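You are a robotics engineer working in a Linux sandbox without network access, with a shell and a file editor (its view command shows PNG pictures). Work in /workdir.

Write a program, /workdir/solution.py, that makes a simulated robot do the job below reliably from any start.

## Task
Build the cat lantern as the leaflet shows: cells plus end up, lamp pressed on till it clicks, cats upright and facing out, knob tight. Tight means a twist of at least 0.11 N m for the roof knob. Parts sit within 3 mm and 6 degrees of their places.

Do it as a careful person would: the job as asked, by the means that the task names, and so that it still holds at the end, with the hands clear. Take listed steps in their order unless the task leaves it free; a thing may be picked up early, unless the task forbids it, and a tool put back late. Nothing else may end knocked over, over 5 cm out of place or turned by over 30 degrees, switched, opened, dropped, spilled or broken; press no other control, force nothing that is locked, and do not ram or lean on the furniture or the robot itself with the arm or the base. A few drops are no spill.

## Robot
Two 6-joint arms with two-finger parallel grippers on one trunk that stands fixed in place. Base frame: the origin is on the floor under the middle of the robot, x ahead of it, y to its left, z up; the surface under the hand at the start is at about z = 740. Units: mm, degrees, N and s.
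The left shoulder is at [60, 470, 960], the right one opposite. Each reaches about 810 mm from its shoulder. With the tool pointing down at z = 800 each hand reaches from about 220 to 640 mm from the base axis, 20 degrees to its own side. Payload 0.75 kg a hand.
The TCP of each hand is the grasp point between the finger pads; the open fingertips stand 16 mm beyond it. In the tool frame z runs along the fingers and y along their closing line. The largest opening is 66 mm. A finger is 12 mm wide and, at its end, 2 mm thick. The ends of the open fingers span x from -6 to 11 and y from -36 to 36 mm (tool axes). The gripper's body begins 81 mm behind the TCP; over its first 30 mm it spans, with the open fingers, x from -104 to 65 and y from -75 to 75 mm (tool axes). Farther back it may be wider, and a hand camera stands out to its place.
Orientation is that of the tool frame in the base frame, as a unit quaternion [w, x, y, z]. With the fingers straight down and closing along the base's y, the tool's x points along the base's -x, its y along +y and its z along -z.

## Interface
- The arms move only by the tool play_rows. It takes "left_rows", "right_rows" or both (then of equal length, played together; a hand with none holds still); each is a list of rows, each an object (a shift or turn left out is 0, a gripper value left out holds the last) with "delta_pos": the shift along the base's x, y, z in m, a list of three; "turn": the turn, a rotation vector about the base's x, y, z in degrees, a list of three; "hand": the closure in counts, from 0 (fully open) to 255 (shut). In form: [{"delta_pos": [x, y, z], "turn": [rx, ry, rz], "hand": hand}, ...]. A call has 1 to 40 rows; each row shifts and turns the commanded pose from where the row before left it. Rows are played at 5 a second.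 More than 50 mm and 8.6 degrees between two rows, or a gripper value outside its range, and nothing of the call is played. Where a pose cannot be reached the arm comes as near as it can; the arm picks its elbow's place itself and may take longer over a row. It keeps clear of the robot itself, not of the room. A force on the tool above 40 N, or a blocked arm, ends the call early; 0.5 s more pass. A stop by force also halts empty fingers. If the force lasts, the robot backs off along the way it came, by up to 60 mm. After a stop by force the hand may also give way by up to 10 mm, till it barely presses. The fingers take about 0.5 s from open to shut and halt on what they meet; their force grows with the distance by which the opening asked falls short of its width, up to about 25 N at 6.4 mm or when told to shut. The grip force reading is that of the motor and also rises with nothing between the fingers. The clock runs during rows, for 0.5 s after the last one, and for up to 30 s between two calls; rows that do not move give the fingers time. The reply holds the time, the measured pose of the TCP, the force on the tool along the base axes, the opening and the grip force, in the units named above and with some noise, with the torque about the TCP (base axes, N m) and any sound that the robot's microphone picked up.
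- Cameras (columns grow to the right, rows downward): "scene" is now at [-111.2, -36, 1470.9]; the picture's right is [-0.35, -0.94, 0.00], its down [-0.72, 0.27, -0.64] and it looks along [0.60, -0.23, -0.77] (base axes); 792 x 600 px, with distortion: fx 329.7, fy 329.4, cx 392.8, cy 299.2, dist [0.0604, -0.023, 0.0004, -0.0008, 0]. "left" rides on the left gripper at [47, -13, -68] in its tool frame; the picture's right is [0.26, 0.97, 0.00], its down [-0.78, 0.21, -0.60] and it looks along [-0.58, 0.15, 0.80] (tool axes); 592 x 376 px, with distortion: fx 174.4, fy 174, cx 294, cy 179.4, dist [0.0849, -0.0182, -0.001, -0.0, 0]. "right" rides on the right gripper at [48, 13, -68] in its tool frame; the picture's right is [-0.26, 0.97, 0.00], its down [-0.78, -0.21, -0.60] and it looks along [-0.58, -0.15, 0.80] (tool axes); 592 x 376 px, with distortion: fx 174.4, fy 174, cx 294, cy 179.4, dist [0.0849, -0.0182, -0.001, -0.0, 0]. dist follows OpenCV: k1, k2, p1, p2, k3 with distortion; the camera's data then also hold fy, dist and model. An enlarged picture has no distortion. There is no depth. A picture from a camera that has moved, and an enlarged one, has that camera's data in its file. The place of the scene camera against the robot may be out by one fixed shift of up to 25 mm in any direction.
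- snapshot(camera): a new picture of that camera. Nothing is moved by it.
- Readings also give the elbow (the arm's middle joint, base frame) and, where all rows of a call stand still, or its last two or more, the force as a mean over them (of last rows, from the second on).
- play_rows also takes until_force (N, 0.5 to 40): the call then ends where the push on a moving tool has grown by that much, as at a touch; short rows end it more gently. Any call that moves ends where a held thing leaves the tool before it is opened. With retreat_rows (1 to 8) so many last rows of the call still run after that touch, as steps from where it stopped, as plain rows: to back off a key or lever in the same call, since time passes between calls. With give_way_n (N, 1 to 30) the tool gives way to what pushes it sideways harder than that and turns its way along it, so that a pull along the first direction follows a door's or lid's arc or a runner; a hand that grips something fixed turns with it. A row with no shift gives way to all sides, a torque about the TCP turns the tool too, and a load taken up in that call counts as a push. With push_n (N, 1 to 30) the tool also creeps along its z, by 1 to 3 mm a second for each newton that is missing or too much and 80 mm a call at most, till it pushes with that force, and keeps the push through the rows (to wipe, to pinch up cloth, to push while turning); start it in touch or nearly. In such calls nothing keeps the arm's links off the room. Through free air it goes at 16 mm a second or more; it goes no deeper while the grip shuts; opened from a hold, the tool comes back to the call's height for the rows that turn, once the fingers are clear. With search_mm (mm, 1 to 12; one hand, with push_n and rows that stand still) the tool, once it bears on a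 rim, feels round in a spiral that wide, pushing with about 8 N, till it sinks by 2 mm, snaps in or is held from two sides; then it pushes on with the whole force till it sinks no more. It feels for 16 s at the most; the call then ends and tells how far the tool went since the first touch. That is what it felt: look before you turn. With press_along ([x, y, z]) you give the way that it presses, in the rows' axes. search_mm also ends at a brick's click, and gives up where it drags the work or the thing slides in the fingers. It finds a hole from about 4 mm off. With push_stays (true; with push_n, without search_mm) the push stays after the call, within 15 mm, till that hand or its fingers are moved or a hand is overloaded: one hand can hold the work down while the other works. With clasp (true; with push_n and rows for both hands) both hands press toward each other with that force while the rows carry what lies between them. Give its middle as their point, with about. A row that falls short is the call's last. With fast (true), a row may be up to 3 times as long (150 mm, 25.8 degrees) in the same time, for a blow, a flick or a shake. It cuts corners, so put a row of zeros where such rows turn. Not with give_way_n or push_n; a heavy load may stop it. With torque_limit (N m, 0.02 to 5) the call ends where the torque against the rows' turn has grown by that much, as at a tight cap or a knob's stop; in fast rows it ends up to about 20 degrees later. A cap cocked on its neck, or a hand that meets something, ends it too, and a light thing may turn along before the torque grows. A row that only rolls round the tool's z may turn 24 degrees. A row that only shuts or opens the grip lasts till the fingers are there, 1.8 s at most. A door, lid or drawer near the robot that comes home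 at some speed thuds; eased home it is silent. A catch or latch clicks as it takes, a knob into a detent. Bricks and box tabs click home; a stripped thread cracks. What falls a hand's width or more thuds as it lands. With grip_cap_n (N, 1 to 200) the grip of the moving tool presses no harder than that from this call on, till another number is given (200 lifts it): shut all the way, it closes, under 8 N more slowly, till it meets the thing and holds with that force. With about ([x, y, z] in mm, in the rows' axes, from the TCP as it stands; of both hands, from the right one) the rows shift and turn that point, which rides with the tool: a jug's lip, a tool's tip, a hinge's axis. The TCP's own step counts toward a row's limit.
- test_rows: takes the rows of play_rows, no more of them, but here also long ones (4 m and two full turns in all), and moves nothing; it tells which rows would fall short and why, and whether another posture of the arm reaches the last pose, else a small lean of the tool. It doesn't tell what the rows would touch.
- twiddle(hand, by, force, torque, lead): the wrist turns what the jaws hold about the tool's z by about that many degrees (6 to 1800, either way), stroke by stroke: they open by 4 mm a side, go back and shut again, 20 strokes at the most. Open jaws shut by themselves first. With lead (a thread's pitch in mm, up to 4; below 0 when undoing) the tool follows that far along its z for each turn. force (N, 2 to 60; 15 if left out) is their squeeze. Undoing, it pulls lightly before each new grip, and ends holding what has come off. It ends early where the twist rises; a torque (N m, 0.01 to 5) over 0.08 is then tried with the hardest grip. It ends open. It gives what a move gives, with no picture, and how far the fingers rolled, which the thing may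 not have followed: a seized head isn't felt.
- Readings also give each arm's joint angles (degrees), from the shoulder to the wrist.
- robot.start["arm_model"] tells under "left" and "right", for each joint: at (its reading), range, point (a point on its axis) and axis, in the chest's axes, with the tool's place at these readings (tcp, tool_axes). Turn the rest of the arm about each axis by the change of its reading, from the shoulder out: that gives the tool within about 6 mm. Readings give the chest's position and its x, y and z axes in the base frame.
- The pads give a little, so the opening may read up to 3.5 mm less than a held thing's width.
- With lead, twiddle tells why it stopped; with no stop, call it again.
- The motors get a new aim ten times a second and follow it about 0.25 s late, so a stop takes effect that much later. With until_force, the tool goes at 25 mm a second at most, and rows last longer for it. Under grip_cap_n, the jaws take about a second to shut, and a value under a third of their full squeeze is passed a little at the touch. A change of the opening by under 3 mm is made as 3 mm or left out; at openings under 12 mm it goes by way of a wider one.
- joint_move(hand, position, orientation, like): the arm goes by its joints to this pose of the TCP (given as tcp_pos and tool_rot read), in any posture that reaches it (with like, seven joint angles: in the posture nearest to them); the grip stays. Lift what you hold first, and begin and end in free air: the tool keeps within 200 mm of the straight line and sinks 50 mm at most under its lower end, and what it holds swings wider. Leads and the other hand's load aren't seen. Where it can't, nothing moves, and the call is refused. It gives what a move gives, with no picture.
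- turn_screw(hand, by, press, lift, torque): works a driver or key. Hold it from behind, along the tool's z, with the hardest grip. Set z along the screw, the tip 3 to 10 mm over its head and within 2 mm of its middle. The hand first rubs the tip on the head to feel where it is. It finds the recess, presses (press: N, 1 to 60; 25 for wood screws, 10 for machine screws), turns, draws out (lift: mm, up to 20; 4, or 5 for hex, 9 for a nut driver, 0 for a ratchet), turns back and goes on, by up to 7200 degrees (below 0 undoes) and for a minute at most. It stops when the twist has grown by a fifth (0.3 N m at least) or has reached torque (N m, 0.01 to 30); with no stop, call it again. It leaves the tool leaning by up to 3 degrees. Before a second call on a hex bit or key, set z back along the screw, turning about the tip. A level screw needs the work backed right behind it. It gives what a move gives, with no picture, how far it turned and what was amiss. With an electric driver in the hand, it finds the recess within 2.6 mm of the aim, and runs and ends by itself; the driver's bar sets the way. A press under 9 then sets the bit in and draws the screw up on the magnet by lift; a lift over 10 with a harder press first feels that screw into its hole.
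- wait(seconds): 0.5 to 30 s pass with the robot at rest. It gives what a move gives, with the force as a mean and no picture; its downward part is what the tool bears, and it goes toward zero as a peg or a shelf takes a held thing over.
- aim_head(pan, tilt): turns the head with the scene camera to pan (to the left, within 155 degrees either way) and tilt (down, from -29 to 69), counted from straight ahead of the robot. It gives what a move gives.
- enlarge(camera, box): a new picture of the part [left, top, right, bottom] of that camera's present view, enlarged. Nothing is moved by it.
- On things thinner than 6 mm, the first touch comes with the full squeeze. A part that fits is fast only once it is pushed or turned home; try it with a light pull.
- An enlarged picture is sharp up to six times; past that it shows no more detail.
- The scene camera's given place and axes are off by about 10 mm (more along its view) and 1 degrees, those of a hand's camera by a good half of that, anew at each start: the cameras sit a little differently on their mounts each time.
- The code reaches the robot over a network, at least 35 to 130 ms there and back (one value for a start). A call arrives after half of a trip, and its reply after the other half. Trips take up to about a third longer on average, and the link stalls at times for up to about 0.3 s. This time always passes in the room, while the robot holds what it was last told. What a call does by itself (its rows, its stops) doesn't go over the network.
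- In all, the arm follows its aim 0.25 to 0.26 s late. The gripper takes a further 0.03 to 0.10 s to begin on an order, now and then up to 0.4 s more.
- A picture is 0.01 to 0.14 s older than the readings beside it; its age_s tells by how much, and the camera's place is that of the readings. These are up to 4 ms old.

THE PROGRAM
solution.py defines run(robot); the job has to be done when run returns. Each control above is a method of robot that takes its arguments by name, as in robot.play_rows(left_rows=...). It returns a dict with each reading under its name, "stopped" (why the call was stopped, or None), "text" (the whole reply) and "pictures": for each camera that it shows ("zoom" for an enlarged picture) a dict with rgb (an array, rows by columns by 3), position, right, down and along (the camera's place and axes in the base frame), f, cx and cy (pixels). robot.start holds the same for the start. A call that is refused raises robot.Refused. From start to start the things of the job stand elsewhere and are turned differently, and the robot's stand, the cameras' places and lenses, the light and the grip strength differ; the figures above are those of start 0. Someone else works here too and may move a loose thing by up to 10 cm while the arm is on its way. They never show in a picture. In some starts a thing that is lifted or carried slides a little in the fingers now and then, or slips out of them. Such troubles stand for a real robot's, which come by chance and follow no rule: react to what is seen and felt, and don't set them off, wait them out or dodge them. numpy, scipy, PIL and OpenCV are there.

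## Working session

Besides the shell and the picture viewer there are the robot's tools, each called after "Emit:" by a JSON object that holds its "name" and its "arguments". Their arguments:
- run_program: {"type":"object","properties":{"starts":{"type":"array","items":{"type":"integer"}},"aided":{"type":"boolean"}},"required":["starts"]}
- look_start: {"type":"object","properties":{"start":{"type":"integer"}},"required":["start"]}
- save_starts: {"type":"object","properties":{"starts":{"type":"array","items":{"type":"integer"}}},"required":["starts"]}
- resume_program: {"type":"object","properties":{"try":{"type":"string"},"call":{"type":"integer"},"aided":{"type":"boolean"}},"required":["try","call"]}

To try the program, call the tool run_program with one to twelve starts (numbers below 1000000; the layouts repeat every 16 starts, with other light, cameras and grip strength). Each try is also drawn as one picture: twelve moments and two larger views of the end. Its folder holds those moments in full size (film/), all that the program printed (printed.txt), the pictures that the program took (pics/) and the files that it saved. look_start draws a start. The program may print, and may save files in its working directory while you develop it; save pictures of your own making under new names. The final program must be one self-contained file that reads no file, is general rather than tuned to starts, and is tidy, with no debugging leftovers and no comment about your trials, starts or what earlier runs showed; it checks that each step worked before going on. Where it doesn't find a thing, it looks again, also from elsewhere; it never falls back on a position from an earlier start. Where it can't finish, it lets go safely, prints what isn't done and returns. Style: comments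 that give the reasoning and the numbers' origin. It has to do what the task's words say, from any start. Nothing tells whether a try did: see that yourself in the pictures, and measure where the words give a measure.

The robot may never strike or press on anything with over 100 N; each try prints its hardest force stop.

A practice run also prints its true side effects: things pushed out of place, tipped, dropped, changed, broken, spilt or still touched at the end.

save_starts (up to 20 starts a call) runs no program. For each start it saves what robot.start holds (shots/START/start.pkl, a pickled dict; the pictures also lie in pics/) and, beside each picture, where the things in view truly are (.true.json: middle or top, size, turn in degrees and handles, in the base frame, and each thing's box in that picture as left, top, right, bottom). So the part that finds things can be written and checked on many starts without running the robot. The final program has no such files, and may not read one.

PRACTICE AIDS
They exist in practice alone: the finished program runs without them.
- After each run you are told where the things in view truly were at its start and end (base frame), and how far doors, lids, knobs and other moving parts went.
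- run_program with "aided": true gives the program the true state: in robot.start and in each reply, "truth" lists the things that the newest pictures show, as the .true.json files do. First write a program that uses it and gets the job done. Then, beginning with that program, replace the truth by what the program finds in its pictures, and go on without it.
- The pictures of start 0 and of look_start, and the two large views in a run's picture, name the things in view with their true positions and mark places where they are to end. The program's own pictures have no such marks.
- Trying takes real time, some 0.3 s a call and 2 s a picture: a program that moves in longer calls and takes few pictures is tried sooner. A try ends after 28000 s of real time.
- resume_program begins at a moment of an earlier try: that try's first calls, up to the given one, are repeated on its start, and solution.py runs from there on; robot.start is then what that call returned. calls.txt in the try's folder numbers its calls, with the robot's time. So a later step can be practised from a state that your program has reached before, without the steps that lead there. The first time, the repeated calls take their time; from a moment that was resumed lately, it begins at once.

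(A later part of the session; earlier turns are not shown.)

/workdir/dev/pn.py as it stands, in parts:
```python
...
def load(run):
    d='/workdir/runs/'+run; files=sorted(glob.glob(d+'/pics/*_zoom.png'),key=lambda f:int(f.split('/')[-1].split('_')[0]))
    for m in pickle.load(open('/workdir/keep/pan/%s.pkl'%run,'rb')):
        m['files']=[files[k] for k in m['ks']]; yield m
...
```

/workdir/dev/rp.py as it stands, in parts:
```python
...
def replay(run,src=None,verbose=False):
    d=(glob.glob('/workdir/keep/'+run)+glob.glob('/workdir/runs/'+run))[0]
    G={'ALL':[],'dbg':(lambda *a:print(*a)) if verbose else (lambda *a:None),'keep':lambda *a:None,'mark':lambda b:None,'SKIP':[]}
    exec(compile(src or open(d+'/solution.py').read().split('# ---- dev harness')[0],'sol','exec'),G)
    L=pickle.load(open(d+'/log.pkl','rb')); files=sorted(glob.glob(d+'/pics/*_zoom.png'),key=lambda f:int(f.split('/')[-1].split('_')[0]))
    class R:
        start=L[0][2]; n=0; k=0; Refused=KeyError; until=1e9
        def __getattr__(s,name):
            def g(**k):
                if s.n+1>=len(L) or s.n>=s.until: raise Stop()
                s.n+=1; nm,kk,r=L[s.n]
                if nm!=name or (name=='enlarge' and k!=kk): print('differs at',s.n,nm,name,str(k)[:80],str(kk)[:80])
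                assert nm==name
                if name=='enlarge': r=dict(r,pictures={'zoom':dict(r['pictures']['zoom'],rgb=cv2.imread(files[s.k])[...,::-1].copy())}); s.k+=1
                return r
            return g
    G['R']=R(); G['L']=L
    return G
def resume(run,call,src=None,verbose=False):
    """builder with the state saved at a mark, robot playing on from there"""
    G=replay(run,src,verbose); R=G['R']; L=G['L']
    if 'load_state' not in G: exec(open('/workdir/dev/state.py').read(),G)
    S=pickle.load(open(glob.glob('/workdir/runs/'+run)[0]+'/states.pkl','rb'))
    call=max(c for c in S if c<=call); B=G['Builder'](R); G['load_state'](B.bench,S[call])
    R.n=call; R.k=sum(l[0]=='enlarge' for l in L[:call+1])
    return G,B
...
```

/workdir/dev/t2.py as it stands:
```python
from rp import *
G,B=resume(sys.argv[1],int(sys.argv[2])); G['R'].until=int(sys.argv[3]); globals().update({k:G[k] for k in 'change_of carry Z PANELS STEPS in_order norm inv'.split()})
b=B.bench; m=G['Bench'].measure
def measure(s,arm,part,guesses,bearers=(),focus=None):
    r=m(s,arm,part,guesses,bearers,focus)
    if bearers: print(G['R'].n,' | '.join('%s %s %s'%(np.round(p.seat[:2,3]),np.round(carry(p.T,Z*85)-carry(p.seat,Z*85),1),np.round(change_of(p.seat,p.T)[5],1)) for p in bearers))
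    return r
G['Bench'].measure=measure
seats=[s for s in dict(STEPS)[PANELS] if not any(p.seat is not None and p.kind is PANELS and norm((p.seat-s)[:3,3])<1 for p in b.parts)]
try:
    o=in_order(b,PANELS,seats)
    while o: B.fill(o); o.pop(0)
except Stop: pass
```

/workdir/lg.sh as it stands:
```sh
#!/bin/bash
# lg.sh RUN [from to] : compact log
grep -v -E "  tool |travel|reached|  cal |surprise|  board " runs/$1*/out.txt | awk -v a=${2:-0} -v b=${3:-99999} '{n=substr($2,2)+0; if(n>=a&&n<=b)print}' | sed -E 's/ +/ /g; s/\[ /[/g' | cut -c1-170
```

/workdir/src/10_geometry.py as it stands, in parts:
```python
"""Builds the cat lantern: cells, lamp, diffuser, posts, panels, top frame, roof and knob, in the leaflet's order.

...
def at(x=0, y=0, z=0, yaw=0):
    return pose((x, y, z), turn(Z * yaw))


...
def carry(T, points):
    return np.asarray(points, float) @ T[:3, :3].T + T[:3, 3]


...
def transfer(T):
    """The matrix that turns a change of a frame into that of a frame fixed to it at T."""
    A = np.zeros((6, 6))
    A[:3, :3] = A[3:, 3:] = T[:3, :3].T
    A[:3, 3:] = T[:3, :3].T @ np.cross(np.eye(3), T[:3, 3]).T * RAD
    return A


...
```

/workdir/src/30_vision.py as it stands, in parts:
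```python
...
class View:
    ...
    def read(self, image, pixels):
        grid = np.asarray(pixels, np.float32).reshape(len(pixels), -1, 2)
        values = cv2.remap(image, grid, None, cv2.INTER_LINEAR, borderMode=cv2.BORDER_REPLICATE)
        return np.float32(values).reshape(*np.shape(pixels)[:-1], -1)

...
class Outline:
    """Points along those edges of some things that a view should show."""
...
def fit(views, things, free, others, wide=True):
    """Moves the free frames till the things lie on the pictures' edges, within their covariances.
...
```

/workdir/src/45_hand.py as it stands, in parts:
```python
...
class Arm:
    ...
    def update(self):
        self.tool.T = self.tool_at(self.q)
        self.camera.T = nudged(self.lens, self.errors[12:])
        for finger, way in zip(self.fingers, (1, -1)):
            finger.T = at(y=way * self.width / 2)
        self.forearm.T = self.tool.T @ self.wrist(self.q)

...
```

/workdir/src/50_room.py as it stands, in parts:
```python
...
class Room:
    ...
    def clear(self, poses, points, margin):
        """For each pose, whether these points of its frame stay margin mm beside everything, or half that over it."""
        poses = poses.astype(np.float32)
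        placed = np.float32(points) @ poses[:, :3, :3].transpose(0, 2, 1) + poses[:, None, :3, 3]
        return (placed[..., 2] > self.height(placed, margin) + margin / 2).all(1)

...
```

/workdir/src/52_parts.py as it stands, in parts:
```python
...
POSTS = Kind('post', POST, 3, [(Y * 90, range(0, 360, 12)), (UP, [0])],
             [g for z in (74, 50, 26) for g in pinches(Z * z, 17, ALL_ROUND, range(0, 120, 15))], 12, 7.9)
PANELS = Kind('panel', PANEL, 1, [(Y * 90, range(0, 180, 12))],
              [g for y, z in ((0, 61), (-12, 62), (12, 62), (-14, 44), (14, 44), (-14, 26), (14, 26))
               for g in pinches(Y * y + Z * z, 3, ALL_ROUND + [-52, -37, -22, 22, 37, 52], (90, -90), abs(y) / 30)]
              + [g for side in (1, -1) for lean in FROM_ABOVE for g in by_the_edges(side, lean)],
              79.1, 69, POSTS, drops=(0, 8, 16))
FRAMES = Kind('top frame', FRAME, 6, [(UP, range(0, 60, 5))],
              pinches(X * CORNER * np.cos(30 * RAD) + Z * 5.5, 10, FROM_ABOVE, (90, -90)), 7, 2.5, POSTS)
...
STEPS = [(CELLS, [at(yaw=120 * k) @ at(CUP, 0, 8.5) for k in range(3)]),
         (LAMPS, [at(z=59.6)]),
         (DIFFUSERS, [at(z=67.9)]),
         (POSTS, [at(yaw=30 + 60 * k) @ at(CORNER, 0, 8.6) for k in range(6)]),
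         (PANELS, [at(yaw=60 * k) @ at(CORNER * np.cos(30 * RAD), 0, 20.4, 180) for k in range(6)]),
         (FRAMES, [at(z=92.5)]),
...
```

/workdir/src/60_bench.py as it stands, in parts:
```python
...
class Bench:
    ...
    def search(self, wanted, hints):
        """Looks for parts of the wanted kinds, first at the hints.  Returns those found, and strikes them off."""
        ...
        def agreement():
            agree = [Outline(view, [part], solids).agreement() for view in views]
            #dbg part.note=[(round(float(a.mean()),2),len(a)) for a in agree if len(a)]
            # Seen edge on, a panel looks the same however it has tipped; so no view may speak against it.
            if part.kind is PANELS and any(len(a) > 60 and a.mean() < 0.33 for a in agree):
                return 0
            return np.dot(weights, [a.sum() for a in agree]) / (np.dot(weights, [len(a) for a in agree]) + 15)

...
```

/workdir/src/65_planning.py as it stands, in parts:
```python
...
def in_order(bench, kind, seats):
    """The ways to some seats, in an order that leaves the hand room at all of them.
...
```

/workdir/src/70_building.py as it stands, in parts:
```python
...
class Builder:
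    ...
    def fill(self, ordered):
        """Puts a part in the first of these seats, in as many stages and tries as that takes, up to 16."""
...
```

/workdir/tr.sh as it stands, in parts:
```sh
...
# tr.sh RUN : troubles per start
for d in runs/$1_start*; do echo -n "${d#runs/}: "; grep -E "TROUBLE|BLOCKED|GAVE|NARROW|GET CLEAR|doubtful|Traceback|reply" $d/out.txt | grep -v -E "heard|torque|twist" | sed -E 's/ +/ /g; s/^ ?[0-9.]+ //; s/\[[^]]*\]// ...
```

```bash
cd /workdir; sed -n 1,276p src/30_vision.py
```

```text
# ---------------------------------------------------------------- seeing
# Poses are measured by laying the edges of the shapes over those of a picture.

class Frame:
    """An uncertain pose in a parent frame (the board, if none), and the shape that stands there."""

    def __init__(self, T, cov=None, parent=None, shape=None):
        self.T, self.cov, self.parent, self.shape = T, cov, parent, shape

    def place(self):
        return self.T if self.parent is None else self.parent.place() @ self.T

    def rides_on(self, other):
        return self is other or self.parent is not None and self.parent.rides_on(other)

    def attach(self, parent):
        self.T = self.place() if parent is None else inv(parent.place()) @ self.place()
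        self.parent = parent


class View:
    """An enlarged picture (these have no distortion) and the frame of its camera."""

    def __init__(self, picture, camera):
        self.camera, self.covers, self.light = camera, [], np.zeros(3)
        self.f, self.centre = picture['f'], np.array([picture['cx'], picture['cy']])
        smooth = cv2.GaussianBlur(np.asarray(picture['rgb'], np.float32), (0, 0), 0.9)
        self.smooth, self.size = cv2.convertScaleAbs(smooth), np.array(smooth.shape[1::-1])
        # Whole numbers spare memory; the slopes count in sixteenths of a grey level a pixel.
        self.gx, self.gy = (np.int16(np.round(cv2.Sobel(smooth, cv2.CV_32F, k, 1 - k, scale=2))) for k in (1, 0))
        # Most pixels lie on no edge, so the median slope is the camera's grain.
        self.faint = max(32.0, 2.5 * float(np.median(np.hypot(self.gx[::3, ::3], self.gy[::3, ::3]))))
        self.found = self.distances = None

    def freeze(self, covers):
        """Makes the view fit to keep: notes where its camera and the robot's own parts now are."""
        self.camera = Frame(self.camera.place()) if self.camera.parent else self.camera
        self.covers = [Frame(thing.place(), shape=thing.shape) for thing in covers]
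        return self

    def pixels(self, points):
        """Where points given in the camera's axes show."""
        return points[..., :2] / np.maximum(points[..., 2:], 1e-6) * self.f + self.centre

    def project(self, points):
        return self.pixels(carry(inv(self.camera.place()), points))

    def rays(self, pixels):
        flat = (np.asarray(pixels, float) - self.centre) / self.f
        return np.concatenate([flat, np.ones_like(flat[..., :1])], -1)

    def on_level(self, pixels, z):
        """The points at height z that these pixels show."""
        T = self.camera.place()
        way = self.rays(pixels) @ T[:3, :3].T
        return T[:3, 3] + way * ((z - T[2, 3]) / way[..., 2:])

    def inside(self, pixels, border=4):
        return ((pixels > border) & (pixels < self.size - 1 - border)).all(-1)

    def read(self, image, pixels):
        grid = np.asarray(pixels, np.float32).reshape(len(pixels), -1, 2)
        values = cv2.remap(image, grid, None, cv2.INTER_LINEAR, borderMode=cv2.BORDER_REPLICATE)
        return np.float32(values).reshape(*np.shape(pixels)[:-1], -1)

    def edge_distances(self):
        """For each of 8 directions, every pixel's distance (in quarters) to the nearest edge that faces that way."""
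        if self.distances is None:
            best = np.argmax(np.hypot(self.gx, self.gy), 2)[..., None]
            gx, gy = (np.take_along_axis(g, best, 2)[..., 0] for g in (self.gx, self.gy))
            self.found = cv2.Canny(gx, gy, self.faint, 1.8 * self.faint, L2gradient=True) > 0
            way = np.arctan2(gy, gx) * (8 / np.pi)
            blanks = (np.uint8(~self.found | (np.abs(wrapped(way - k, 8)) > 0.9)) for k in range(8))
            self.distances = np.array([np.uint8(np.minimum(4 * cv2.distanceTransform(blank, cv2.DIST_L2, 3) + 0.5, 255))
                                       for blank in blanks])
        return self.distances

    def surfaces(self, things):
        """The triangles that face the camera within its view, in its axes, and whose they are."""
        back = inv(self.camera.place())
        low, high = self.rays([[0, 0], self.size])[:, :2]
        found, owners = [np.zeros((0, 3, 3))], [np.zeros((0, 2), int)]
        for k, thing in enumerate(things):
            t = carry(back @ thing.place(), thing.shape.triangles)
            out = (t[..., :2] < low * t[..., 2:]).all(1) | (t[..., :2] > high * t[..., 2:]).all(1)
            keep = np.flatnonzero(~out.any(1))
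            keep = keep[(np.cross(t[keep, 0], t[keep, 1]) * t[keep, 2]).sum(1) < 0]
            found.append(t[keep])
            owners.append(np.c_[np.full(len(keep), k), keep])
        return np.concatenate(found), np.concatenate(owners)

    def covered(self, things):
        """A picture that is 1 where these things show."""
        mask = np.zeros(self.size[::-1], np.uint8)
        for corners in self.surfaces(things)[0]:
            kept = []
            for a, b in zip(corners, np.roll(corners, -1, axis=0)):
                kept += [a] if a[2] > 5 else []
                kept += [a + (b - a) * (5 - a[2]) / (b[2] - a[2])] if (a[2] > 5) != (b[2] > 5) else []
            if kept:
                cv2.fillConvexPoly(mask, np.round(self.pixels(np.array(kept))).astype(np.int32), 1)
        return mask

    def cast(self, triangles, pixels):
        """The depth of the nearest of these triangles at each pixel, and its index (-1 for none)."""
        rays = self.rays(pixels).astype(np.float32)
        sides = np.cross(triangles, np.roll(triangles, -1, axis=1))
        volume = (sides[:, 0] * triangles[:, 2]).sum(1)
        walls = unit(sides).astype(np.float32)
        depth, index = np.full(len(rays), np.inf), np.full(len(rays), -1)
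        for start in range(0, len(rays), 1000):
            i, j = np.nonzero(np.logical_and.reduce([rays[start:start + 1000] @ walls[:, k].T <= 0
                                                     for k in range(3)]))
            i += start
            far = volume[j] / np.minimum((rays[i] * sides[j].sum(1)).sum(1), -1e-9)
            order = np.argsort(-far)
            depth[i[order]], index[i[order]] = far[order], j[order]
        return depth, index


class Outline:
    """Points along those edges of some things that a view should show."""

    def __init__(self, view, things, others, most=700, whole=False):
        self.view, self.things = view, things
        back = inv(view.camera.place())
        ends, owner = [], []
        for k, thing in enumerate(things):
            T, shape = back @ thing.place(), thing.shape
            e = carry(T, shape.edges)
            facing = ((shape.normals @ T[:3, :3].T) * unit(e[:, :1])).sum(2) < 0
            shows = (facing[:, 0] != facing[:, 1]) | (shape.sharp & facing.any(1))
            ends.append(e[shows & (e[..., 2].max(1) > 20)])
            owner.append(np.full(len(ends[-1]), k))
        ends, owner = np.concatenate(ends), np.concatenate(owner)
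        # Cut edges short 20 mm before the camera, then space points evenly in the picture.
        for a, b in ((0, 1), (1, 0)):
            near = ends[:, a, 2] < 20
            part = (20 - ends[near, a, 2:]) / (ends[near, b, 2:] - ends[near, a, 2:])
            ends[near, a] += part * (ends[near, b] - ends[near, a])
        px = view.pixels(ends)
        length = norm(px[:, 1] - px[:, 0], axis=1)
        length[(px < 0).all(1).any(1) | (px > view.size).all(1).any(1)] = 0
        total = np.cumsum(length)
        along = np.arange(2, total[-1] if len(total) else 0, 4.0)
        edge = np.searchsorted(total, along)
        part = (1 - (total[edge] - along) / length[edge])[:, None]
        pixels = px[edge, 0] * (1 - part) + px[edge, 1] * part
        keep = np.flatnonzero(view.inside(pixels, 6))
        keep = keep[::1 + len(keep) // (2 * most)]
        edge, part, pixels = edge[keep], part[keep], pixels[keep]
        depth = 1 / ((1 - part[:, 0]) / ends[edge, 0, 2] + part[:, 0] / ends[edge, 1, 2])
        solid = things if whole else things + [t for t in others if t not in things] + view.covers
        front = view.cast(view.surfaces(solid)[0], pixels)[0]
        keep = np.flatnonzero(front > depth - 0.3)
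        edge = edge[keep]
        self.pixels, self.owner = pixels[keep], owner[edge]
        self.points = view.rays(self.pixels) * depth[keep, None]
        self.normal = unit(px[edge, 1] - px[edge, 0]) @ [[0, 1], [-1, 0]]
        # An edge is found to about 0.4 pixel, and the shapes are true to about 0.1 mm.
        self.noise = np.hypot(0.4, 0.1 * view.f / depth[keep])

    def motion(self, free):
        """How each point moves in the picture with a change of the free frames: points x 2 x 6n."""
        view, p = self.view, self.points
        lens = np.zeros((len(p), 2, 3))
        lens[:, 0, 0] = lens[:, 1, 1] = view.f / p[:, 2]
        lens[:, :, 2] = -view.f * p[:, :2] / p[:, 2:] ** 2
        columns = []
        for frame in free:
            T = inv(view.camera.place()) @ frame.place()
            sign = np.array([int(t.rides_on(frame)) for t in self.things]) - view.camera.rides_on(frame)
            swing = np.cross(T[:3, :3].T, (p - T[:3, 3])[:, None]).transpose(0, 2, 1) * RAD
            columns.append(np.concatenate([lens @ T[:3, :3], lens @ swing], 2) * sign[self.owner, None, None])
        return np.concatenate(columns, 2)

    def candidates(self, reach):
        """The three clearest edges across each point: their offsets in pixels and their weights."""
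        view, steps = self.view, np.arange(-reach - 1, reach + 2)
        spots = self.pixels[:, None] + steps[:, None] * self.normal[:, None]
        n, gx, gy = self.normal[:, None, None], view.read(view.gx, spots), view.read(view.gy, spots)
        slope = (gx * n[..., 0] + gy * n[..., 1]) / 1.5
        across = norm(slope, axis=2)[:, 1:-1]
        aslant = norm(gx * n[..., 1] - gy * n[..., 0], axis=2)[:, 1:-1] / 1.5
        # The lens blurs light, which goes about as the square of the grey level; so the edge is
        # where that square is steepest.  The grey level itself is steepest nearer the dark side.
        steep = norm(slope * (view.read(view.smooth, spots) + 10), axis=2)
        a, b, c = steep[:, :-2], steep[:, 1:-1], steep[:, 2:]
        peak = (b > a) & (b >= c) & (across > view.faint) & (aslant < 0.6 * across)
        offset = steps[1:-1] + 0.5 * (a - c) / np.minimum(a - 2 * b + c, -1e-6) * peak
        weight = peak * across / (across + 3 * view.faint)
        best = np.argsort(-weight, 1)[:, :3]
        return np.take_along_axis(offset, best, 1), np.take_along_axis(weight, best, 1)

    def agreement(self):
        """Which points have an edge of the picture right under them."""
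        if not len(self.pixels):
            return np.zeros(0, bool)
        offset, weight = self.candidates(4)
        return ((weight > 0) & (np.abs(offset) < 0.8 + 1.5 * self.noise[:, None])).any(1)


def block_diagonal(blocks):
    M = np.zeros((6 * len(blocks),) * 2)
    for k, b in enumerate(blocks):
        M[6 * k:6 * k + 6, 6 * k:6 * k + 6] = b
    return M


def search(outlines, free, cov):
    """The change, within the reach of cov, that brings the outlines nearest to edges of the pictures.

    Many guesses are scored, and the best ones bred, while the tolerated distance shrinks.
    """
    random = np.random.default_rng(0)
    root = np.linalg.cholesky(cov)
    picks = [slice(None, None, 1 + len(o.pixels) // 220) for o in outlines]
    moves = [o.motion(free)[pick] @ root for o, pick in zip(outlines, picks)]
    flat = np.concatenate(moves).reshape(-1, len(cov))
    power, axes = np.linalg.eigh(flat.T @ flat / len(flat))
    swing = np.sqrt(np.maximum(power, 1e-9))
    tolerance = 1.5
    while np.prod(np.maximum(1, 2.5 * swing / tolerance)) > 3000:
        tolerance *= 1.15
    guesses = random.standard_normal((4000, len(cov))) * 1.25 * (swing > 0.3 * tolerance)
    guesses[0] = 0
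    while True:
        score = -0.004 * (guesses ** 2).sum(1)
        for o, pick, move in zip(outlines, picks, moves):
            distances = o.view.edge_distances()
            way = np.round(np.arctan2(o.normal[pick, 1], o.normal[pick, 0]) * 8 / np.pi).astype(int) % 8
            u, v = (np.clip(np.float32(guesses) @ np.float32(move[:, k] @ axes).T + o.pixels[pick, k] + 0.5,
                            0, o.view.size[k] - 1).astype(np.int32) for k in (0, 1))
            near = distances[way, v, u] / np.float32(4 * tolerance)
            score += (1 / (1 + near * near)).sum(1) / (len(flat) / 2)
        best = guesses[np.argsort(-score)[:50]]
        if tolerance <= 1.5:
            return root @ axes @ best[0]
        jitter = np.minimum(0.7 * tolerance / swing, 0.4)
        guesses = np.r_[best, np.repeat(best, 24, 0) + random.standard_normal((1200, len(cov))) * jitter]
        tolerance = max(1.5, 0.7 * tolerance)


def fit(views, things, free, others, wide=True):
    """Moves the free frames till the things lie on the pictures' edges, within their covariances.

    Returns the share of the outline that agrees, the number of its points and the new covariances.
    """
    first = [frame.T for frame in free]
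    cov = block_diagonal([frame.cov for frame in free])
    prior = np.linalg.inv(cov)
    information = prior
    for reach in ((0,) if wide else ()) + (6, 3):
        outlines = [o for o in (Outline(view, things, others) for view in views) if len(o.pixels) > 5]
        if not outlines:
            return 0.0, 0, [frame.cov for frame in free]
        if reach == 0:
            step = search(outlines, free, cov)
        else:
            J = np.concatenate([(o.motion(free) * o.normal[..., None]).sum(1) for o in outlines])
            offset, weight = (np.concatenate(c) for c in zip(*(o.candidates(reach) for o in outlines)))
            noise = np.concatenate([o.noise for o in outlines])[:, None]
            gone = np.concatenate([change_of(T, frame.T) for T, frame in zip(first, free)])
            step = np.zeros(len(cov))
            for slack in np.geomspace(reach / 2.5, reach / 8, 7):
                miss = offset - (J @ step)[:, None]
                like = weight * np.exp(-0.5 * miss ** 2 / (slack ** 2 + noise ** 2))
                # Neighbouring points err alike, so about eight of them count as one.
                share = like / (like.sum(1, keepdims=True) + 0.15) / noise ** 2 / 8
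                information = prior + (J * share.sum(1)[:, None]).T @ J
                step = np.linalg.solve(information, J.T @ (share * offset).sum(1) - prior @ gone)
        for k, frame in enumerate(free):
            frame.T = nudged(frame.T, step[6 * k:6 * k + 6])
    agree = ((weight > 0) & (np.abs(offset - (J @ step)[:, None]) < 0.6 + 1.5 * noise)).any(1)
    after = np.linalg.inv(information)
    return agree.mean(), len(agree), [after[k:k + 6, k:k + 6] for k in range(0, len(after), 6)]
```

```bash
cd /workdir/dev && cat > t3.py <<'E'
from rp import *
run=sys.argv[1]
out=open('/workdir/runs/'+run+'/out.txt').read()
first=int(re.search(r'#(\d+) CHOSE panel',out).group(1))
G,B=resume(run,first); globals().update({k:G[k] for k in 'change_of carry Z PANELS POSTS FRAMES STEPS in_order norm inv Outline spread transfer at'.split()})
b=B.bench; fit=G['fit']; D=[]
def myfit(views,things,free,others,wide=True):
    p=things[0]
    if len(things)==1 and getattr(p,'kind',0) is POSTS and p.seat is not None:
        T=p.T; rec=dict(n=G['R'].n,seat=p.seat[:2,3],before=(carry(T,Z*85)-carry(p.seat,Z*85)))
        for w in (True,False):
            p.T=p.seat; _,_,(cov,)=fit(views,things,free,others,w); J=transfer(at(z=85)); 
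            ag=[Outline(v,[p],others).agreement() for v in views]
            rec[w]=dict(dev=carry(p.T,Z*85)-carry(p.seat,Z*85),sd=np.sqrt(np.linalg.eigvalsh((J@cov@J.T)[:2,:2])),ag=[(a.mean() if len(a) else 0,len(a)) for a in ag])
        p.T=T; D.append(rec)
    return fit(views,things,free,others,wide)
G['fit']=myfit
try:
    for kind in (PANELS,FRAMES):
        o=in_order(b,kind,dict(STEPS)[kind])
        while o:
            B.fill(o); o.pop(0)
            for a in b.arms: a.shunned.clear()
except (Stop,AssertionError) as e: print('stop',repr(e))
pickle.dump(D,open('/workdir/keep/lean_%s.pkl'%run,'wb')); print(run,len(D))
E
time (for n in 160 161 162 163 164 165 166 167 169 170 171; do echo 026_start$n; done | OMP_NUM_THREADS=1 OPENBLAS_NUM_THREADS=1 xargs -P2 -n1 timeout 280 python t3.py 2>&1 | grep -v differs | tail -30)
```

```text
Still running in the background as job /tmp/bash_jobs.1000/80b6e728c8ab (pid 8594).
```

```bash
sleep 200; cat /tmp/bash_jobs.1000/80b6e728c8ab/stdout; cat /workdir/dev/p3.py
```

```text
# kinematic dry run of the whole Builder on the 16 layouts (perfect arm, perfect sight)
exec(open('all.py').read()); exec(open('p2.py').read().split('def sim')[0].replace('from all import *',''))
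OUT=[]; V=os.environ.get('V')
def dbg(*a):
    s=' '.join(('%.1f'%x if isinstance(x,(float,np.floating)) else str(x)) for x in a)
    if V: print(s)
    if a[0] in('TROUBLE','GAVE UP') or 'NARROW' in s: OUT.append(CUR[0]+': '+s[:14]+s[-40:].split(']')[-1])
    if a[0]=='CHOSE': CUR[0]=a[1]
CUR=['']; ROWS=[0]
def mark(b): pass
def follow(s,path,free=True,push=0,**k):
    s.q=np.array(path[-1]); ROWS[0]+=len(path)+5.5; s.update(); s.force=0; s.sent=chain(s.q)[0]
    if room_in_joints(s.q)<-5: OUT.append('JOINT %s %s'%(CUR[0],s.q))
    if push>23: s.sounds.append('snap')
    s.twist=0
    return {'stopped':None}
def grip(s,width,most=200):
    s.width=width if width else s.last; s.update(); ROWS[0]+=6
def send(s,poses,**k): s.twist=1; ROWS[0]+=4
Arm.follow,Arm.grip,Arm.send=follow,grip,send
_take=Builder.take
def take(s,arm,part,g,w,most=200): arm.last=w; return _take(s,arm,part,g,w,most)
Builder.take=take
_ho=Builder.hand_over
def ho(s,*a): N['pass']+=1; return _ho(s,*a)
Builder.hand_over=ho
_cs=Builder.check_seated
_tk=Builder.turn_knob
def tk(s,arm,axis,way):
    n=len(stroke(arm,axis,arm.tool.T,way)); N.setdefault('strokes',[]).append((n*8,round(angle_between(arm.tool.T[:3,2],-Z)))); _tk(s,arm,axis,way); return len(N['strokes'])>2
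Builder.turn_knob=tk
_wk=Builder.wring_knob
def wk(s,arm,axis):
    N['wring']=(round(angle_between(arm.tool.T[:3,2],-Z)),np.round(arm.q),np.round(arm.joints(screwed(arm.tool.T,axis,np.array([-12])))[0]-arm.q,1)); return _wk(s,arm,axis)
Builder.wring_knob=wk
def me(s,arm,part,guesses,*a): part.T=guesses[0][0]; return True
Bench.measure=me; Bench.follow_board=lambda s:None; Builder.survey=lambda s:None
SKIP=[K[k] for k in os.environ.get('SKIP','').split(',') if k]
for n in map(int,sys.argv[1:]):
    t=time.time(); OUT.clear(); N={'pass':0}; ROWS[0]=0
    B=Builder(Fake(n)); B.bench=bench(n)
    for a in B.bench.arms: a.force=0
    try: B.build(); B.withdraw()
    except Trouble as e: OUT.append('GAVE UP %s'%e)
    print(n,'%.0fs'%(time.time()-t),N,'sim %.0f'%(ROWS[0]/5),OUT,flush=True)
```

```bash
cat /tmp/bash_jobs.1000/80b6e728c8ab/stdout; cd /workdir && python - <<'E'
import pickle,glob,numpy as np
np.set_printoptions(precision=2,suppress=True,linewidth=200)
D=[dict(r,run=f[-7:-4]) for f in sorted(glob.glob('keep/lean_*.pkl')) for r in pickle.load(open(f,'rb'))]
n=np.linalg.norm
pc=lambda x:np.percentile(x,[50,75,90,97,99,100]) if len(x) else None
print(len(D),'before',pc([n(r['before'][:2]) for r in D]))
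for w in (True,False):
    for lo,hi in ((0,.15),(.15,.25),(.25,.5),(.5,.8),(.8,9)):
        S=[r[w] for r in D if lo<=r[w]['sd'][1]<hi]
        print(w,lo,hi,len(S),pc([n(r['dev'][:2]) for r in S]))
for r in sorted(D,key=lambda r:-n(r[True]['dev'][:2]))[:25]:
    print(r['run'],r['n'],r['seat'],r['before'],r[True]['dev'],r[False]['dev'],r[True]['sd'],[(round(float(a),2),b) for a,b in r[True]['ag']])
E
```

```text
026_start160 60
026_start161 54
026_start162 54
026_start163 54
026_start164 54
026_start165 54
026_start166 60
026_start167 72
026_start169 54
026_start170 62
026_start171 114
692 before [ 0.53  0.91  1.67  9.54 17.96 20.32]
True 0 0.15 293 [0.61 0.9  1.26 1.65 1.94 2.27]
True 0.15 0.25 114 [0.83 1.24 1.97 2.52 2.69 2.95]
True 0.25 0.5 229 [0.68 1.01 1.35 2.1  2.57 3.01]
True 0.5 0.8 13 [1.06 1.3  1.61 2.34 2.6  2.72]
True 0.8 9 43 [0.62 0.97 1.1  1.17 1.2  1.2 ]
False 0 0.15 294 [0.6  0.89 1.19 1.51 1.83 2.25]
False 0.15 0.25 111 [0.83 1.13 1.64 2.05 2.38 2.57]
False 0.25 0.5 230 [0.69 0.98 1.39 1.98 2.57 2.76]
False 0.5 0.8 13 [0.9  1.49 1.67 2.   2.12 2.18]
False 0.8 9 44 [0.64 0.95 1.11 1.23 1.28 1.29]
162 542 [46.77 27.  ] [ 0.17 -0.83 -0.19] [-2.9  -0.79  0.12] [-1.81  0.77  0.26] [0.05 0.31] [(0.07, 218), (0.54, 168), (0.58, 251)]
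162 749 [ -0. -54.] [-1.11  0.07  0.47] [-2.37 -1.75 -0.22] [-1.36 -1.34  0.21] [0.04 0.24] [(0.93, 44), (0.81, 62), (0.87, 109)]
171 623 [ 0. 54.] [-9.35  2.34  0.77] [-2.74  0.85 -0.13] [-2.62  0.85 -0.11] [0.15 0.38] [(0.52, 196), (0.0, 0)]
165 782 [ 46.77 -27.  ] [-0.5  -0.18  0.32] [ 2.43 -1.22  0.15] [ 2.55 -1.05  0.17] [0.32 0.5 ] [(0.5, 2), (0.75, 4), (0.8, 5)]
160 555 [-46.77 -27.  ] [ 0.02  0.45 -0.11] [-2.7  -0.05 -0.22] [-0.89 -0.43 -0.08] [0.03 0.18] [(0.75, 87), (0.66, 167), (0.7, 267)]
163 715 [ 46.77 -27.  ] [-0.16 -0.2  -0.68] [-0.65 -2.55  0.06] [ 0.42 -2.58  0.03] [0.18 0.39] [(0.89, 37), (0.4, 25), (0.52, 25)]
162 542 [ 0. 54.] [ 0.18 -0.13  0.03] [-2.63 -0.03 -0.56] [-0.26 -1.17 -0.51] [0.03 0.19] [(0.37, 304), (0.66, 123), (0.7, 233)]
163 583 [-46.77 -27.  ] [-0.72  0.3  -0.23] [-2.54  0.07 -0.22] [-2.57  0.09 -0.22] [0.07 0.23] [(0.75, 305), (0.0, 0), (0.0, 0)]
170 654 [-46.77 -27.  ] [-0.47  0.53 -0.01] [-1.42  2.06 -0.26] [-0.63  1.58  0.02] [0.05 0.18] [(0.75, 194), (0.27, 162), (0.23, 252)]
163 548 [-46.77  27.  ] [ 0.12  0.21 -0.81] [-2.25  0.93 -0.08] [-2.21  0.95 -0.09] [0.07 0.23] [(0.78, 302), (0.0, 0), (0.0, 0)]
166 922 [46.77 27.  ] [ 0.44  0.42 -0.2 ] [2.07 1.27 0.07] [-0.06  1.63 -0.07] [0.24 0.5 ] [(0.2, 20), (0.29, 7), (0.22, 9)]
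161 820 [-46.77  27.  ] [-0.76  0.25 -0.16] [-2.28  0.61 -0.15] [-2.37  0.7  -0.16] [0.11 0.31] [(0.53, 239), (0.0, 0), (0.0, 0)]
162 749 [ 46.77 -27.  ] [-1.11 -0.08  0.1 ] [-1.8  -1.39  0.77] [-1.78 -1.36  0.75] [0.05 0.14] [(0.76, 194), (0.65, 136), (0.81, 206)]
166 621 [46.77 27.  ] [ 1.92 -0.72 -0.99] [ 2.24 -0.05 -0.36] [ 2.21 -0.03 -0.36] [0.05 0.29] [(0.32, 181), (0.7, 160), (0.72, 250)]
160 555 [ -0. -54.] [-1.06  0.41 -0.01] [-1.6  -1.57 -0.13] [-0.33 -0.82 -0.03] [0.06 0.37] [(0.29, 58), (0.69, 170), (0.71, 250)]
162 650 [-46.77  27.  ] [-0.61 -0.1  -0.12] [-2.13  0.48 -0.37] [-0.52  0.4   0.08] [0.03 0.09] [(0.57, 317), (0.69, 128), (0.78, 228)]
170 754 [ -0. -54.] [ 0.22  0.38 -2.52] [-1.66 -1.39  0.23] [-1.04 -1.23  0.1 ] [0.03 0.09] [(0.44, 206), (0.71, 116), (0.76, 212)]
160 667 [-46.77  27.  ] [-0.43  0.01 -0.11] [-1.44 -1.54  0.06] [-1.37 -1.26 -0.03] [0.03 0.2 ] [(0.58, 83), (0.7, 169), (0.8, 291)]
166 616 [46.77 27.  ] [ 1.57 -0.57 -0.98] [ 2.04 -0.42 -0.62] [ 2.01 -0.41 -0.6 ] [0.05 0.21] [(0.43, 223), (0.73, 126), (0.81, 236)]
163 715 [ -0. -54.] [-0.78 -0.4  -0.26] [-1.17 -1.72 -0.03] [-1.1  -1.72 -0.03] [0.1  0.19] [(0.78, 74), (0.44, 48), (0.45, 49)]
171 553 [ 0. 54.] [-1.3   0.19  1.08] [-2.07 -0.03 -0.06] [-1.64 -0.12 -0.04] [0.15 0.39] [(0.43, 226), (0.0, 0)]
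171 1046 [-46.77  27.  ] [-0.83  0.46  0.48] [-2.01  0.51 -0.1 ] [-2.05  0.52 -0.1 ] [0.1  0.27] [(0.52, 260), (0.0, 0), (0.0, 0)]
170 605 [-46.77  27.  ] [-0.4  -0.14  0.13] [-1.94  0.71 -0.09] [-1.95  0.73 -0.09] [0.06 0.17] [(0.56, 308), (0.78, 40), (0.82, 56)]
169 612 [-46.77  27.  ] [-0.98  0.06  0.37] [-2.07  0.   -0.09] [-2.07  0.01 -0.09] [0.09 0.27] [(0.61, 234), (0.0, 0), (0.0, 0)]
163 715 [ 0. 54.] [ 0.4   0.17 -1.23] [-0.66 -1.92 -0.  ] [-0.66 -1.95  0.01] [0.11 0.17] [(0.82, 66), (0.68, 69), (0.67, 70)]
```

```bash
cd /workdir && python - <<'E'
import pickle,glob,numpy as np
np.set_printoptions(precision=1,suppress=True,linewidth=220)
n=np.linalg.norm
for f in sorted(glob.glob('keep/lean_*.pkl')):
    D=pickle.load(open(f,'rb')); out=[]
    for r in D:
        u=r['seat']/n(r['seat']); t=np.array([-u[1],u[0]])
        out.append((r['n'],r['before'][:2]@t,r['before'][:2]@u,r['before'][0],r['before'][1],r['before'][2],r[False]['sd'][1]))
    o=np.array(out); o=o[o[:,-1]<.2]
    print(f[-7:-4],len(o),'tang med by third',np.array([np.median(x[:,1]) for x in np.array_split(o,4)]),'rad',np.array([np.median(x[:,2]) for x in np.array_split(o,4)]),'xy',np.median(o[:,3:6],0),'sd',1.48*np.median(np.abs(o[:,1:6]-np.median(o[:,1:6],0)),0))
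E
grep -h "SEATED" runs/026_start16[0-79]/out.txt runs/026_start17*/out.txt | sed -E 's/.*SEATED //; s/top frame/frame/; s/[][]/ /g' | awk '{k=$1; n[k]++; for(i=2;i<=7;i++){s[k,i]+=$i; q[k,i]+=$i*$i}} END{for(k in n){printf "%s %d ",k,n[k]; for(i=2;i<=7;i++) printf " %.2f±%.2f",s[k,i]/n[k],sqrt(q[k,i]/n[k]-(s[k,i]/n[k])^2); print ""}}'
```

```text
160 33 tang med by third [-0.1  0.1  0.1 -0.8] rad [-0.3 -0.2  0.1 -0. ] xy [-0.3 -0.  -0.2] sd [0.6 0.4 0.4 0.3 0.6]
161 30 tang med by third [-0.1  0.4  0.2  0.4] rad [-0.2  0.1 -0.   0. ] xy [-0.3  0.1 -0.4] sd [0.4 0.4 0.4 0.2 0.3]
162 26 tang med by third [-0.3  0.4 -0.6  0. ] rad [-0.7  0.1 -0.4  0.2] xy [-0.6 -0.1 -0.1] sd [0.6 0.7 0.5 0.1 0.3]
163 32 tang med by third [-0.8 -0.5 -0.5 -0.4] rad [-0.1  0.2  0.3  0.1] xy [-0.  -0.2 -0.7] sd [0.4 0.4 0.7 0.5 0.5]
164 27 tang med by third [ 0.1  0.5 -0.2  0.1] rad [-0.2 -0.3 -0.1  0.1] xy [-0.2 -0.1  0.2] sd [0.6 0.3 0.5 0.4 0.3]
165 26 tang med by third [-0.2  0.1 -0.4 -0.5] rad [0.1 0.2 0.1 0.4] xy [-0.2  0.3  0.3] sd [0.5 0.3 0.4 0.2 0.3]
166 30 tang med by third [-0.1 -0.2  0.  -0.6] rad [ 0.3  0.1 -0.1  0.3] xy [-0.   0.2 -0.2] sd [0.5 0.4 0.3 0.2 0.4]
167 47 tang med by third [0.  0.1 0.2 0.2] rad [-0.1  0.  -0.1  0. ] xy [ 0.1 -0.  -0.3] sd [0.2 0.2 0.3 0.1 0.2]
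169 22 tang med by third [-0.1  0.7 -0.1 -0.4] rad [-0.1  0.   0.1  0. ] xy [-0.3 -0.1  0.1] sd [0.4 0.3 0.8 0.3 0.4]
170 43 tang med by third [ 0.1  0.2 -0.   0.3] rad [-0.2 -0.   0.2 -0.4] xy [-0.2 -0.   0.1] sd [0.3 0.3 0.4 0.2 0.4]
171 40 tang med by third [-0.2 -0.3  0.2  0. ] rad [-0.2 -0.   0.1  0.2] xy [-0.3 -0.1 -0.1] sd [0.3 0.3 0.3 0.2 0.5]
diffuser 11  -0.13±0.45 0.12±0.33 0.00±0.21 -0.00±0.26 0.22±0.17 0.06±0.45
cell 33  -0.07±0.24 -0.02±0.23 -0.18±0.32 -0.12±0.19 0.08±0.21 -0.03±0.09
panel 68  0.07±0.67 0.04±0.73 0.28±0.87 -0.08±1.12 -0.05±0.54 -0.02±0.63
frame 11  0.04±0.22 -0.09±0.37 -0.31±0.23 -0.05±0.07 -0.10±0.04 -0.02±0.39
knob 22  -0.27±0.47 -0.27±0.44 3.50±3.82 0.04±0.32 -0.03±0.28 -0.09±0.59
roof 11  0.09±0.63 -0.03±0.49 -0.14±0.23 -0.13±0.08 -0.07±0.17 0.15±0.49
lamp 22  0.03±0.22 -0.00±0.14 0.37±0.64 0.10±0.17 0.02±0.20 -0.04±0.20
post 66  -0.02±0.33 -0.02±0.32 0.20±0.39 0.11±0.18 0.05±0.19 -0.01±0.32
```

```bash
cd /workdir && ./lg.sh 026_start160 655 720 | cut -c1-150; echo; ./lg.sh 026_start166 570 630 | cut -c1-150
```

```text
1063.7 #656 measure panel [(0.88, 66), (0.84, 255)] [0.8 0.75 0.74] [0.22 -0.31 0.34 -0.29 0.2 -0.87]
1068.0 #657 down 84.10 0 [-0.89 -0.23 -1.6 ] [-0.7 0.7 -2.4]
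1068.0 #661 measure panel [(0.92, 71), (0.91, 252), (0.89, 196)] [0.87] [-0.01 0.38 0.04 0.12 0.02 -0.04]
1068.0 #661 line [0.42 0.28 -0. -0.22 -0.16 0.89] 82.01
1072.9 #662 down 69.50 0 [0.56 0.03 0.18] [0.8 -0.2 -2. ]
1074.4 #663 down 68.50 2 [-0.84 -2.27 -1.54] [-0.4 -4.2 -0.9]
1074.4 #667 measure panel [(0.85, 74), (0.94, 218), (0.94, 211)] [0.9] [-0.05 -0.19 -0.18 -0.28 0.05 -0. ]
1074.4 #667 line [0.67 -1.15 0. -0.44 -0.19 -0.68] 67.50
1078.3 #668 down 60 0 [0.02 -0.93 0.14] [0.6 2.1 -3.8]
1080.7 #669 down 42 0 [-1.23 -0.82 -0.75] [1. -1.6 -2.9]
1083.3 #670 down 24 0 [-0.12 0.76 0.43] [2.6 6.6 -2.9]
1085.3 #671 down 16 0 [0.62 0.65 0.32] [-0.7 2.1 -2.4]
1088.9 #677 measure panel [(0.89, 74), (1.0, 28)] [0.72 0.73] [0.61 -2.9 0.93 -3.09 -0.59 -1.57]
1088.9 #677 SEATED panel [0.92 -3.32 0.93 -3.09 -0.59 -1.52]
1088.9 #677 TROUBLE the panel does not sit right
1088.9 #677 CHOSE panel [-24.32 39.29 56.47] right tilt 7.00 [0. 0. 61.]
1096.5 #682 measure panel [(0.89, 76), (0.9, 155)] [0.83] [-0.41 2.53 0.34 2.94 -0.01 1.4 ]
1099.3 #686 measure panel [(0.89, 75), (0.91, 140)] [0.84] [-0.18 1.3 0.42 0.64 0.06 0.02]
1105.7 #689 gripped panel 1.90 [0.15 1.16 0.51 0. 0.07 -0.14] [5.2 6.3 0.2]
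1109.7 #690 bring right 0.16 0 inf inf
1111.4 #694 measure panel [(0.88, 161), (0.83, 248)] [0.8 0.75 0.75] [-0.03 -0.96 -0.44 -0.11 -0.13 -0.08]
1116.4 #695 down 84.10 0 [0.73 -0.31 -0.59] [4.3 7.9 -0.3]
1116.4 #699 measure panel [(0.92, 142), (0.87, 242), (0.95, 259)] [0.87] [-0.11 -0.04 0.62 0.12 0.04 -0. ]
1116.4 #699 line [0.79 -0.31 -0. -0.18 -0.12 0.24] 84.36
1121.7 #700 down 69.50 0 [0.71 0.19 -0.97] [1.5 2.7 -0.8]
1121.7 #704 measure panel [(0.93, 125), (0.87, 240), (0.96, 255)] [0.87] [-0.09 -0.47 0.44 -0.15 0.03 -0.1 ]
1121.7 #704 line [0.07 0.4 0. -0.14 -0.01 0.09] 68.88
1126.2 #705 down 60 0 [0.61 0.71 -0.74] [1.6 0.3 -1.6]
1128.6 #706 down 42 0 [0.24 -0.02 0.34] [3.4 6.1 -0.6]
1131.0 #707 down 24 0 [0.64 -0.18 -0.55] [5. 8.5 -0.7]
1133.6 #708 down 0 0 [0.95 0.71 3.12] [-7.9 -11.3 1. ]
1135.4 #709 down -1 2 [1.02 1.86 3.1 ] [-4.4 -5.2 -1.3]
1137.0 #710 down -1 5 [0.86 1.43 3.1 ] [-3.3 -5.1 -0.2]
1141.0 #716 measure panel [(0.96, 53), (0.96, 98)] [0.85] [0.28 0.5 -0.4 -0.83 -0.14 -0.34]
1141.0 #716 SEATED panel [0.36 -0.04 -0.4 -0.83 -0.15 0.37]
1141.0 #716 mem 274
1141.0 #716 CHOSE panel [48.61 325. 35.47] left tilt 37.00 [0. -14. 26.]

 891.9 #572 measure panel [(0.3, 10), (0.92, 261), (0.94, 285)] [0.88] [0.07 -0.68 1.37 -0.2 0. 0.09]
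 891.9 #572 line [0.03 0.42 0. -0.14 -0.06 -0.02] 86.87
 896.7 #573 down 69.50 0 [-1.29 0.31 -0.37] [-4.2 7.2 -2.2]
 898.3 #574 down 68.50 2 [0.45 1.92 -1.95] [-3.9 7.5 -1.2]
 898.3 #578 measure panel [(0.58, 12), (0.95, 257), (0.96, 283)] [0.91] [-0.02 -0.13 0.02 0.01 0.03 0.06]
 898.3 #578 line [-0.96 0.23 0. -0.09 0.09 -0.51] 66.49
 901.5 #579 down 60 0 [0.8 -0.61 2.12] [4.4 -5. -1.5]
 904.0 #580 down 42 0 [0.33 0.5 0.37] [-4.5 7.8 0.4]
 906.4 #581 down 24 0 [0.26 0.76 -0.51] [0.3 1.2 -1.2]
 908.2 #582 down 16 0 [1.31 0.22 1.17] [5.4 -7. -1.8]
 911.7 #588 measure panel [(0.92, 12), (0.85, 13)] [0.33 0.38] [0.12 1.34 1.31 -7.24 0.5 3.48]
 911.7 #588 SEATED panel [-0.06 1.45 1.31 -7.24 0.52 3.15]
 911.7 #588 TROUBLE the panel does not sit right
 911.7 #588 GET CLEAR left 0.54
 915.1 #589 CHOSE panel [28.41 37.44 56.63] right tilt 45.00 [0. 0. 61.]
 927.0 #595 measure panel [(0.62, 13), (0.86, 49)] [0.63 0.61] [-0.18 -0.54 -0.45 1.27 -0.01 -3.75]
 930.5 #599 measure panel [(0.83, 6), (0.95, 40)] [0.7 0.66] [-0.3 -1.14 -0.65 1.45 0.28 -0.44]
 933.9 #603 measure panel [(0.83, 6), (0.94, 36)] [0.64 0.63] [0.1 0.22 0.04 -0.13 0. 0.1 ]
 940.5 #606 gripped panel 1.90 [0.62 0.1 -0.4 0.05 -0.09 -0.3 ] [4.5 5.5 -0.2]
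 944.5 #607 bring right 5.32 8 inf inf
 946.6 #611 measure panel [(0.43, 69), (0.96, 238)] [0.84] [0.42 0.49 -2.61 2.01 0.55 -1.39]
 949.7 #612 down 84.10 0 [0.03 0.37 -0.6 ] [3. 3.8 -0.2]
 949.7 #616 measure panel [(0.54, 79), (0.95, 243), (0.98, 280)] [0.91] [-0.05 0.2 0.23 0.35 -0.03 0.07]
 949.7 #616 line [-0.64 0.21 0. 0.37 -0.25 0.57] 83.84
 954.5 #617 down 69.50 0 [-0.17 0.21 -1.34] [9.2 13.9 0.2]
 954.5 #621 measure panel [(0.49, 67), (0.95, 242), (0.95, 280)] [0.91] [0.01 0.04 0.14 0.2 -0.03 -0.09]
 954.5 #621 line [0.02 -0.74 0. 0.26 -0.24 -0.9 ] 68.27
 958.5 #622 down 60 0 [0.17 -0.22 2.22] [-7.9 -10.3 -1.7]
 961.2 #623 down 42 0 [0.23 -0.26 -0.07] [8.3 11.9 -0.7]
 963.6 #624 down 24 0 [0.05 -0.06 -0.66] [8.1 10.6 -2.3]
 965.8 #625 down 8 0 [0.7 0.75 2.73] [-11.1 -14.7 0.4]
```

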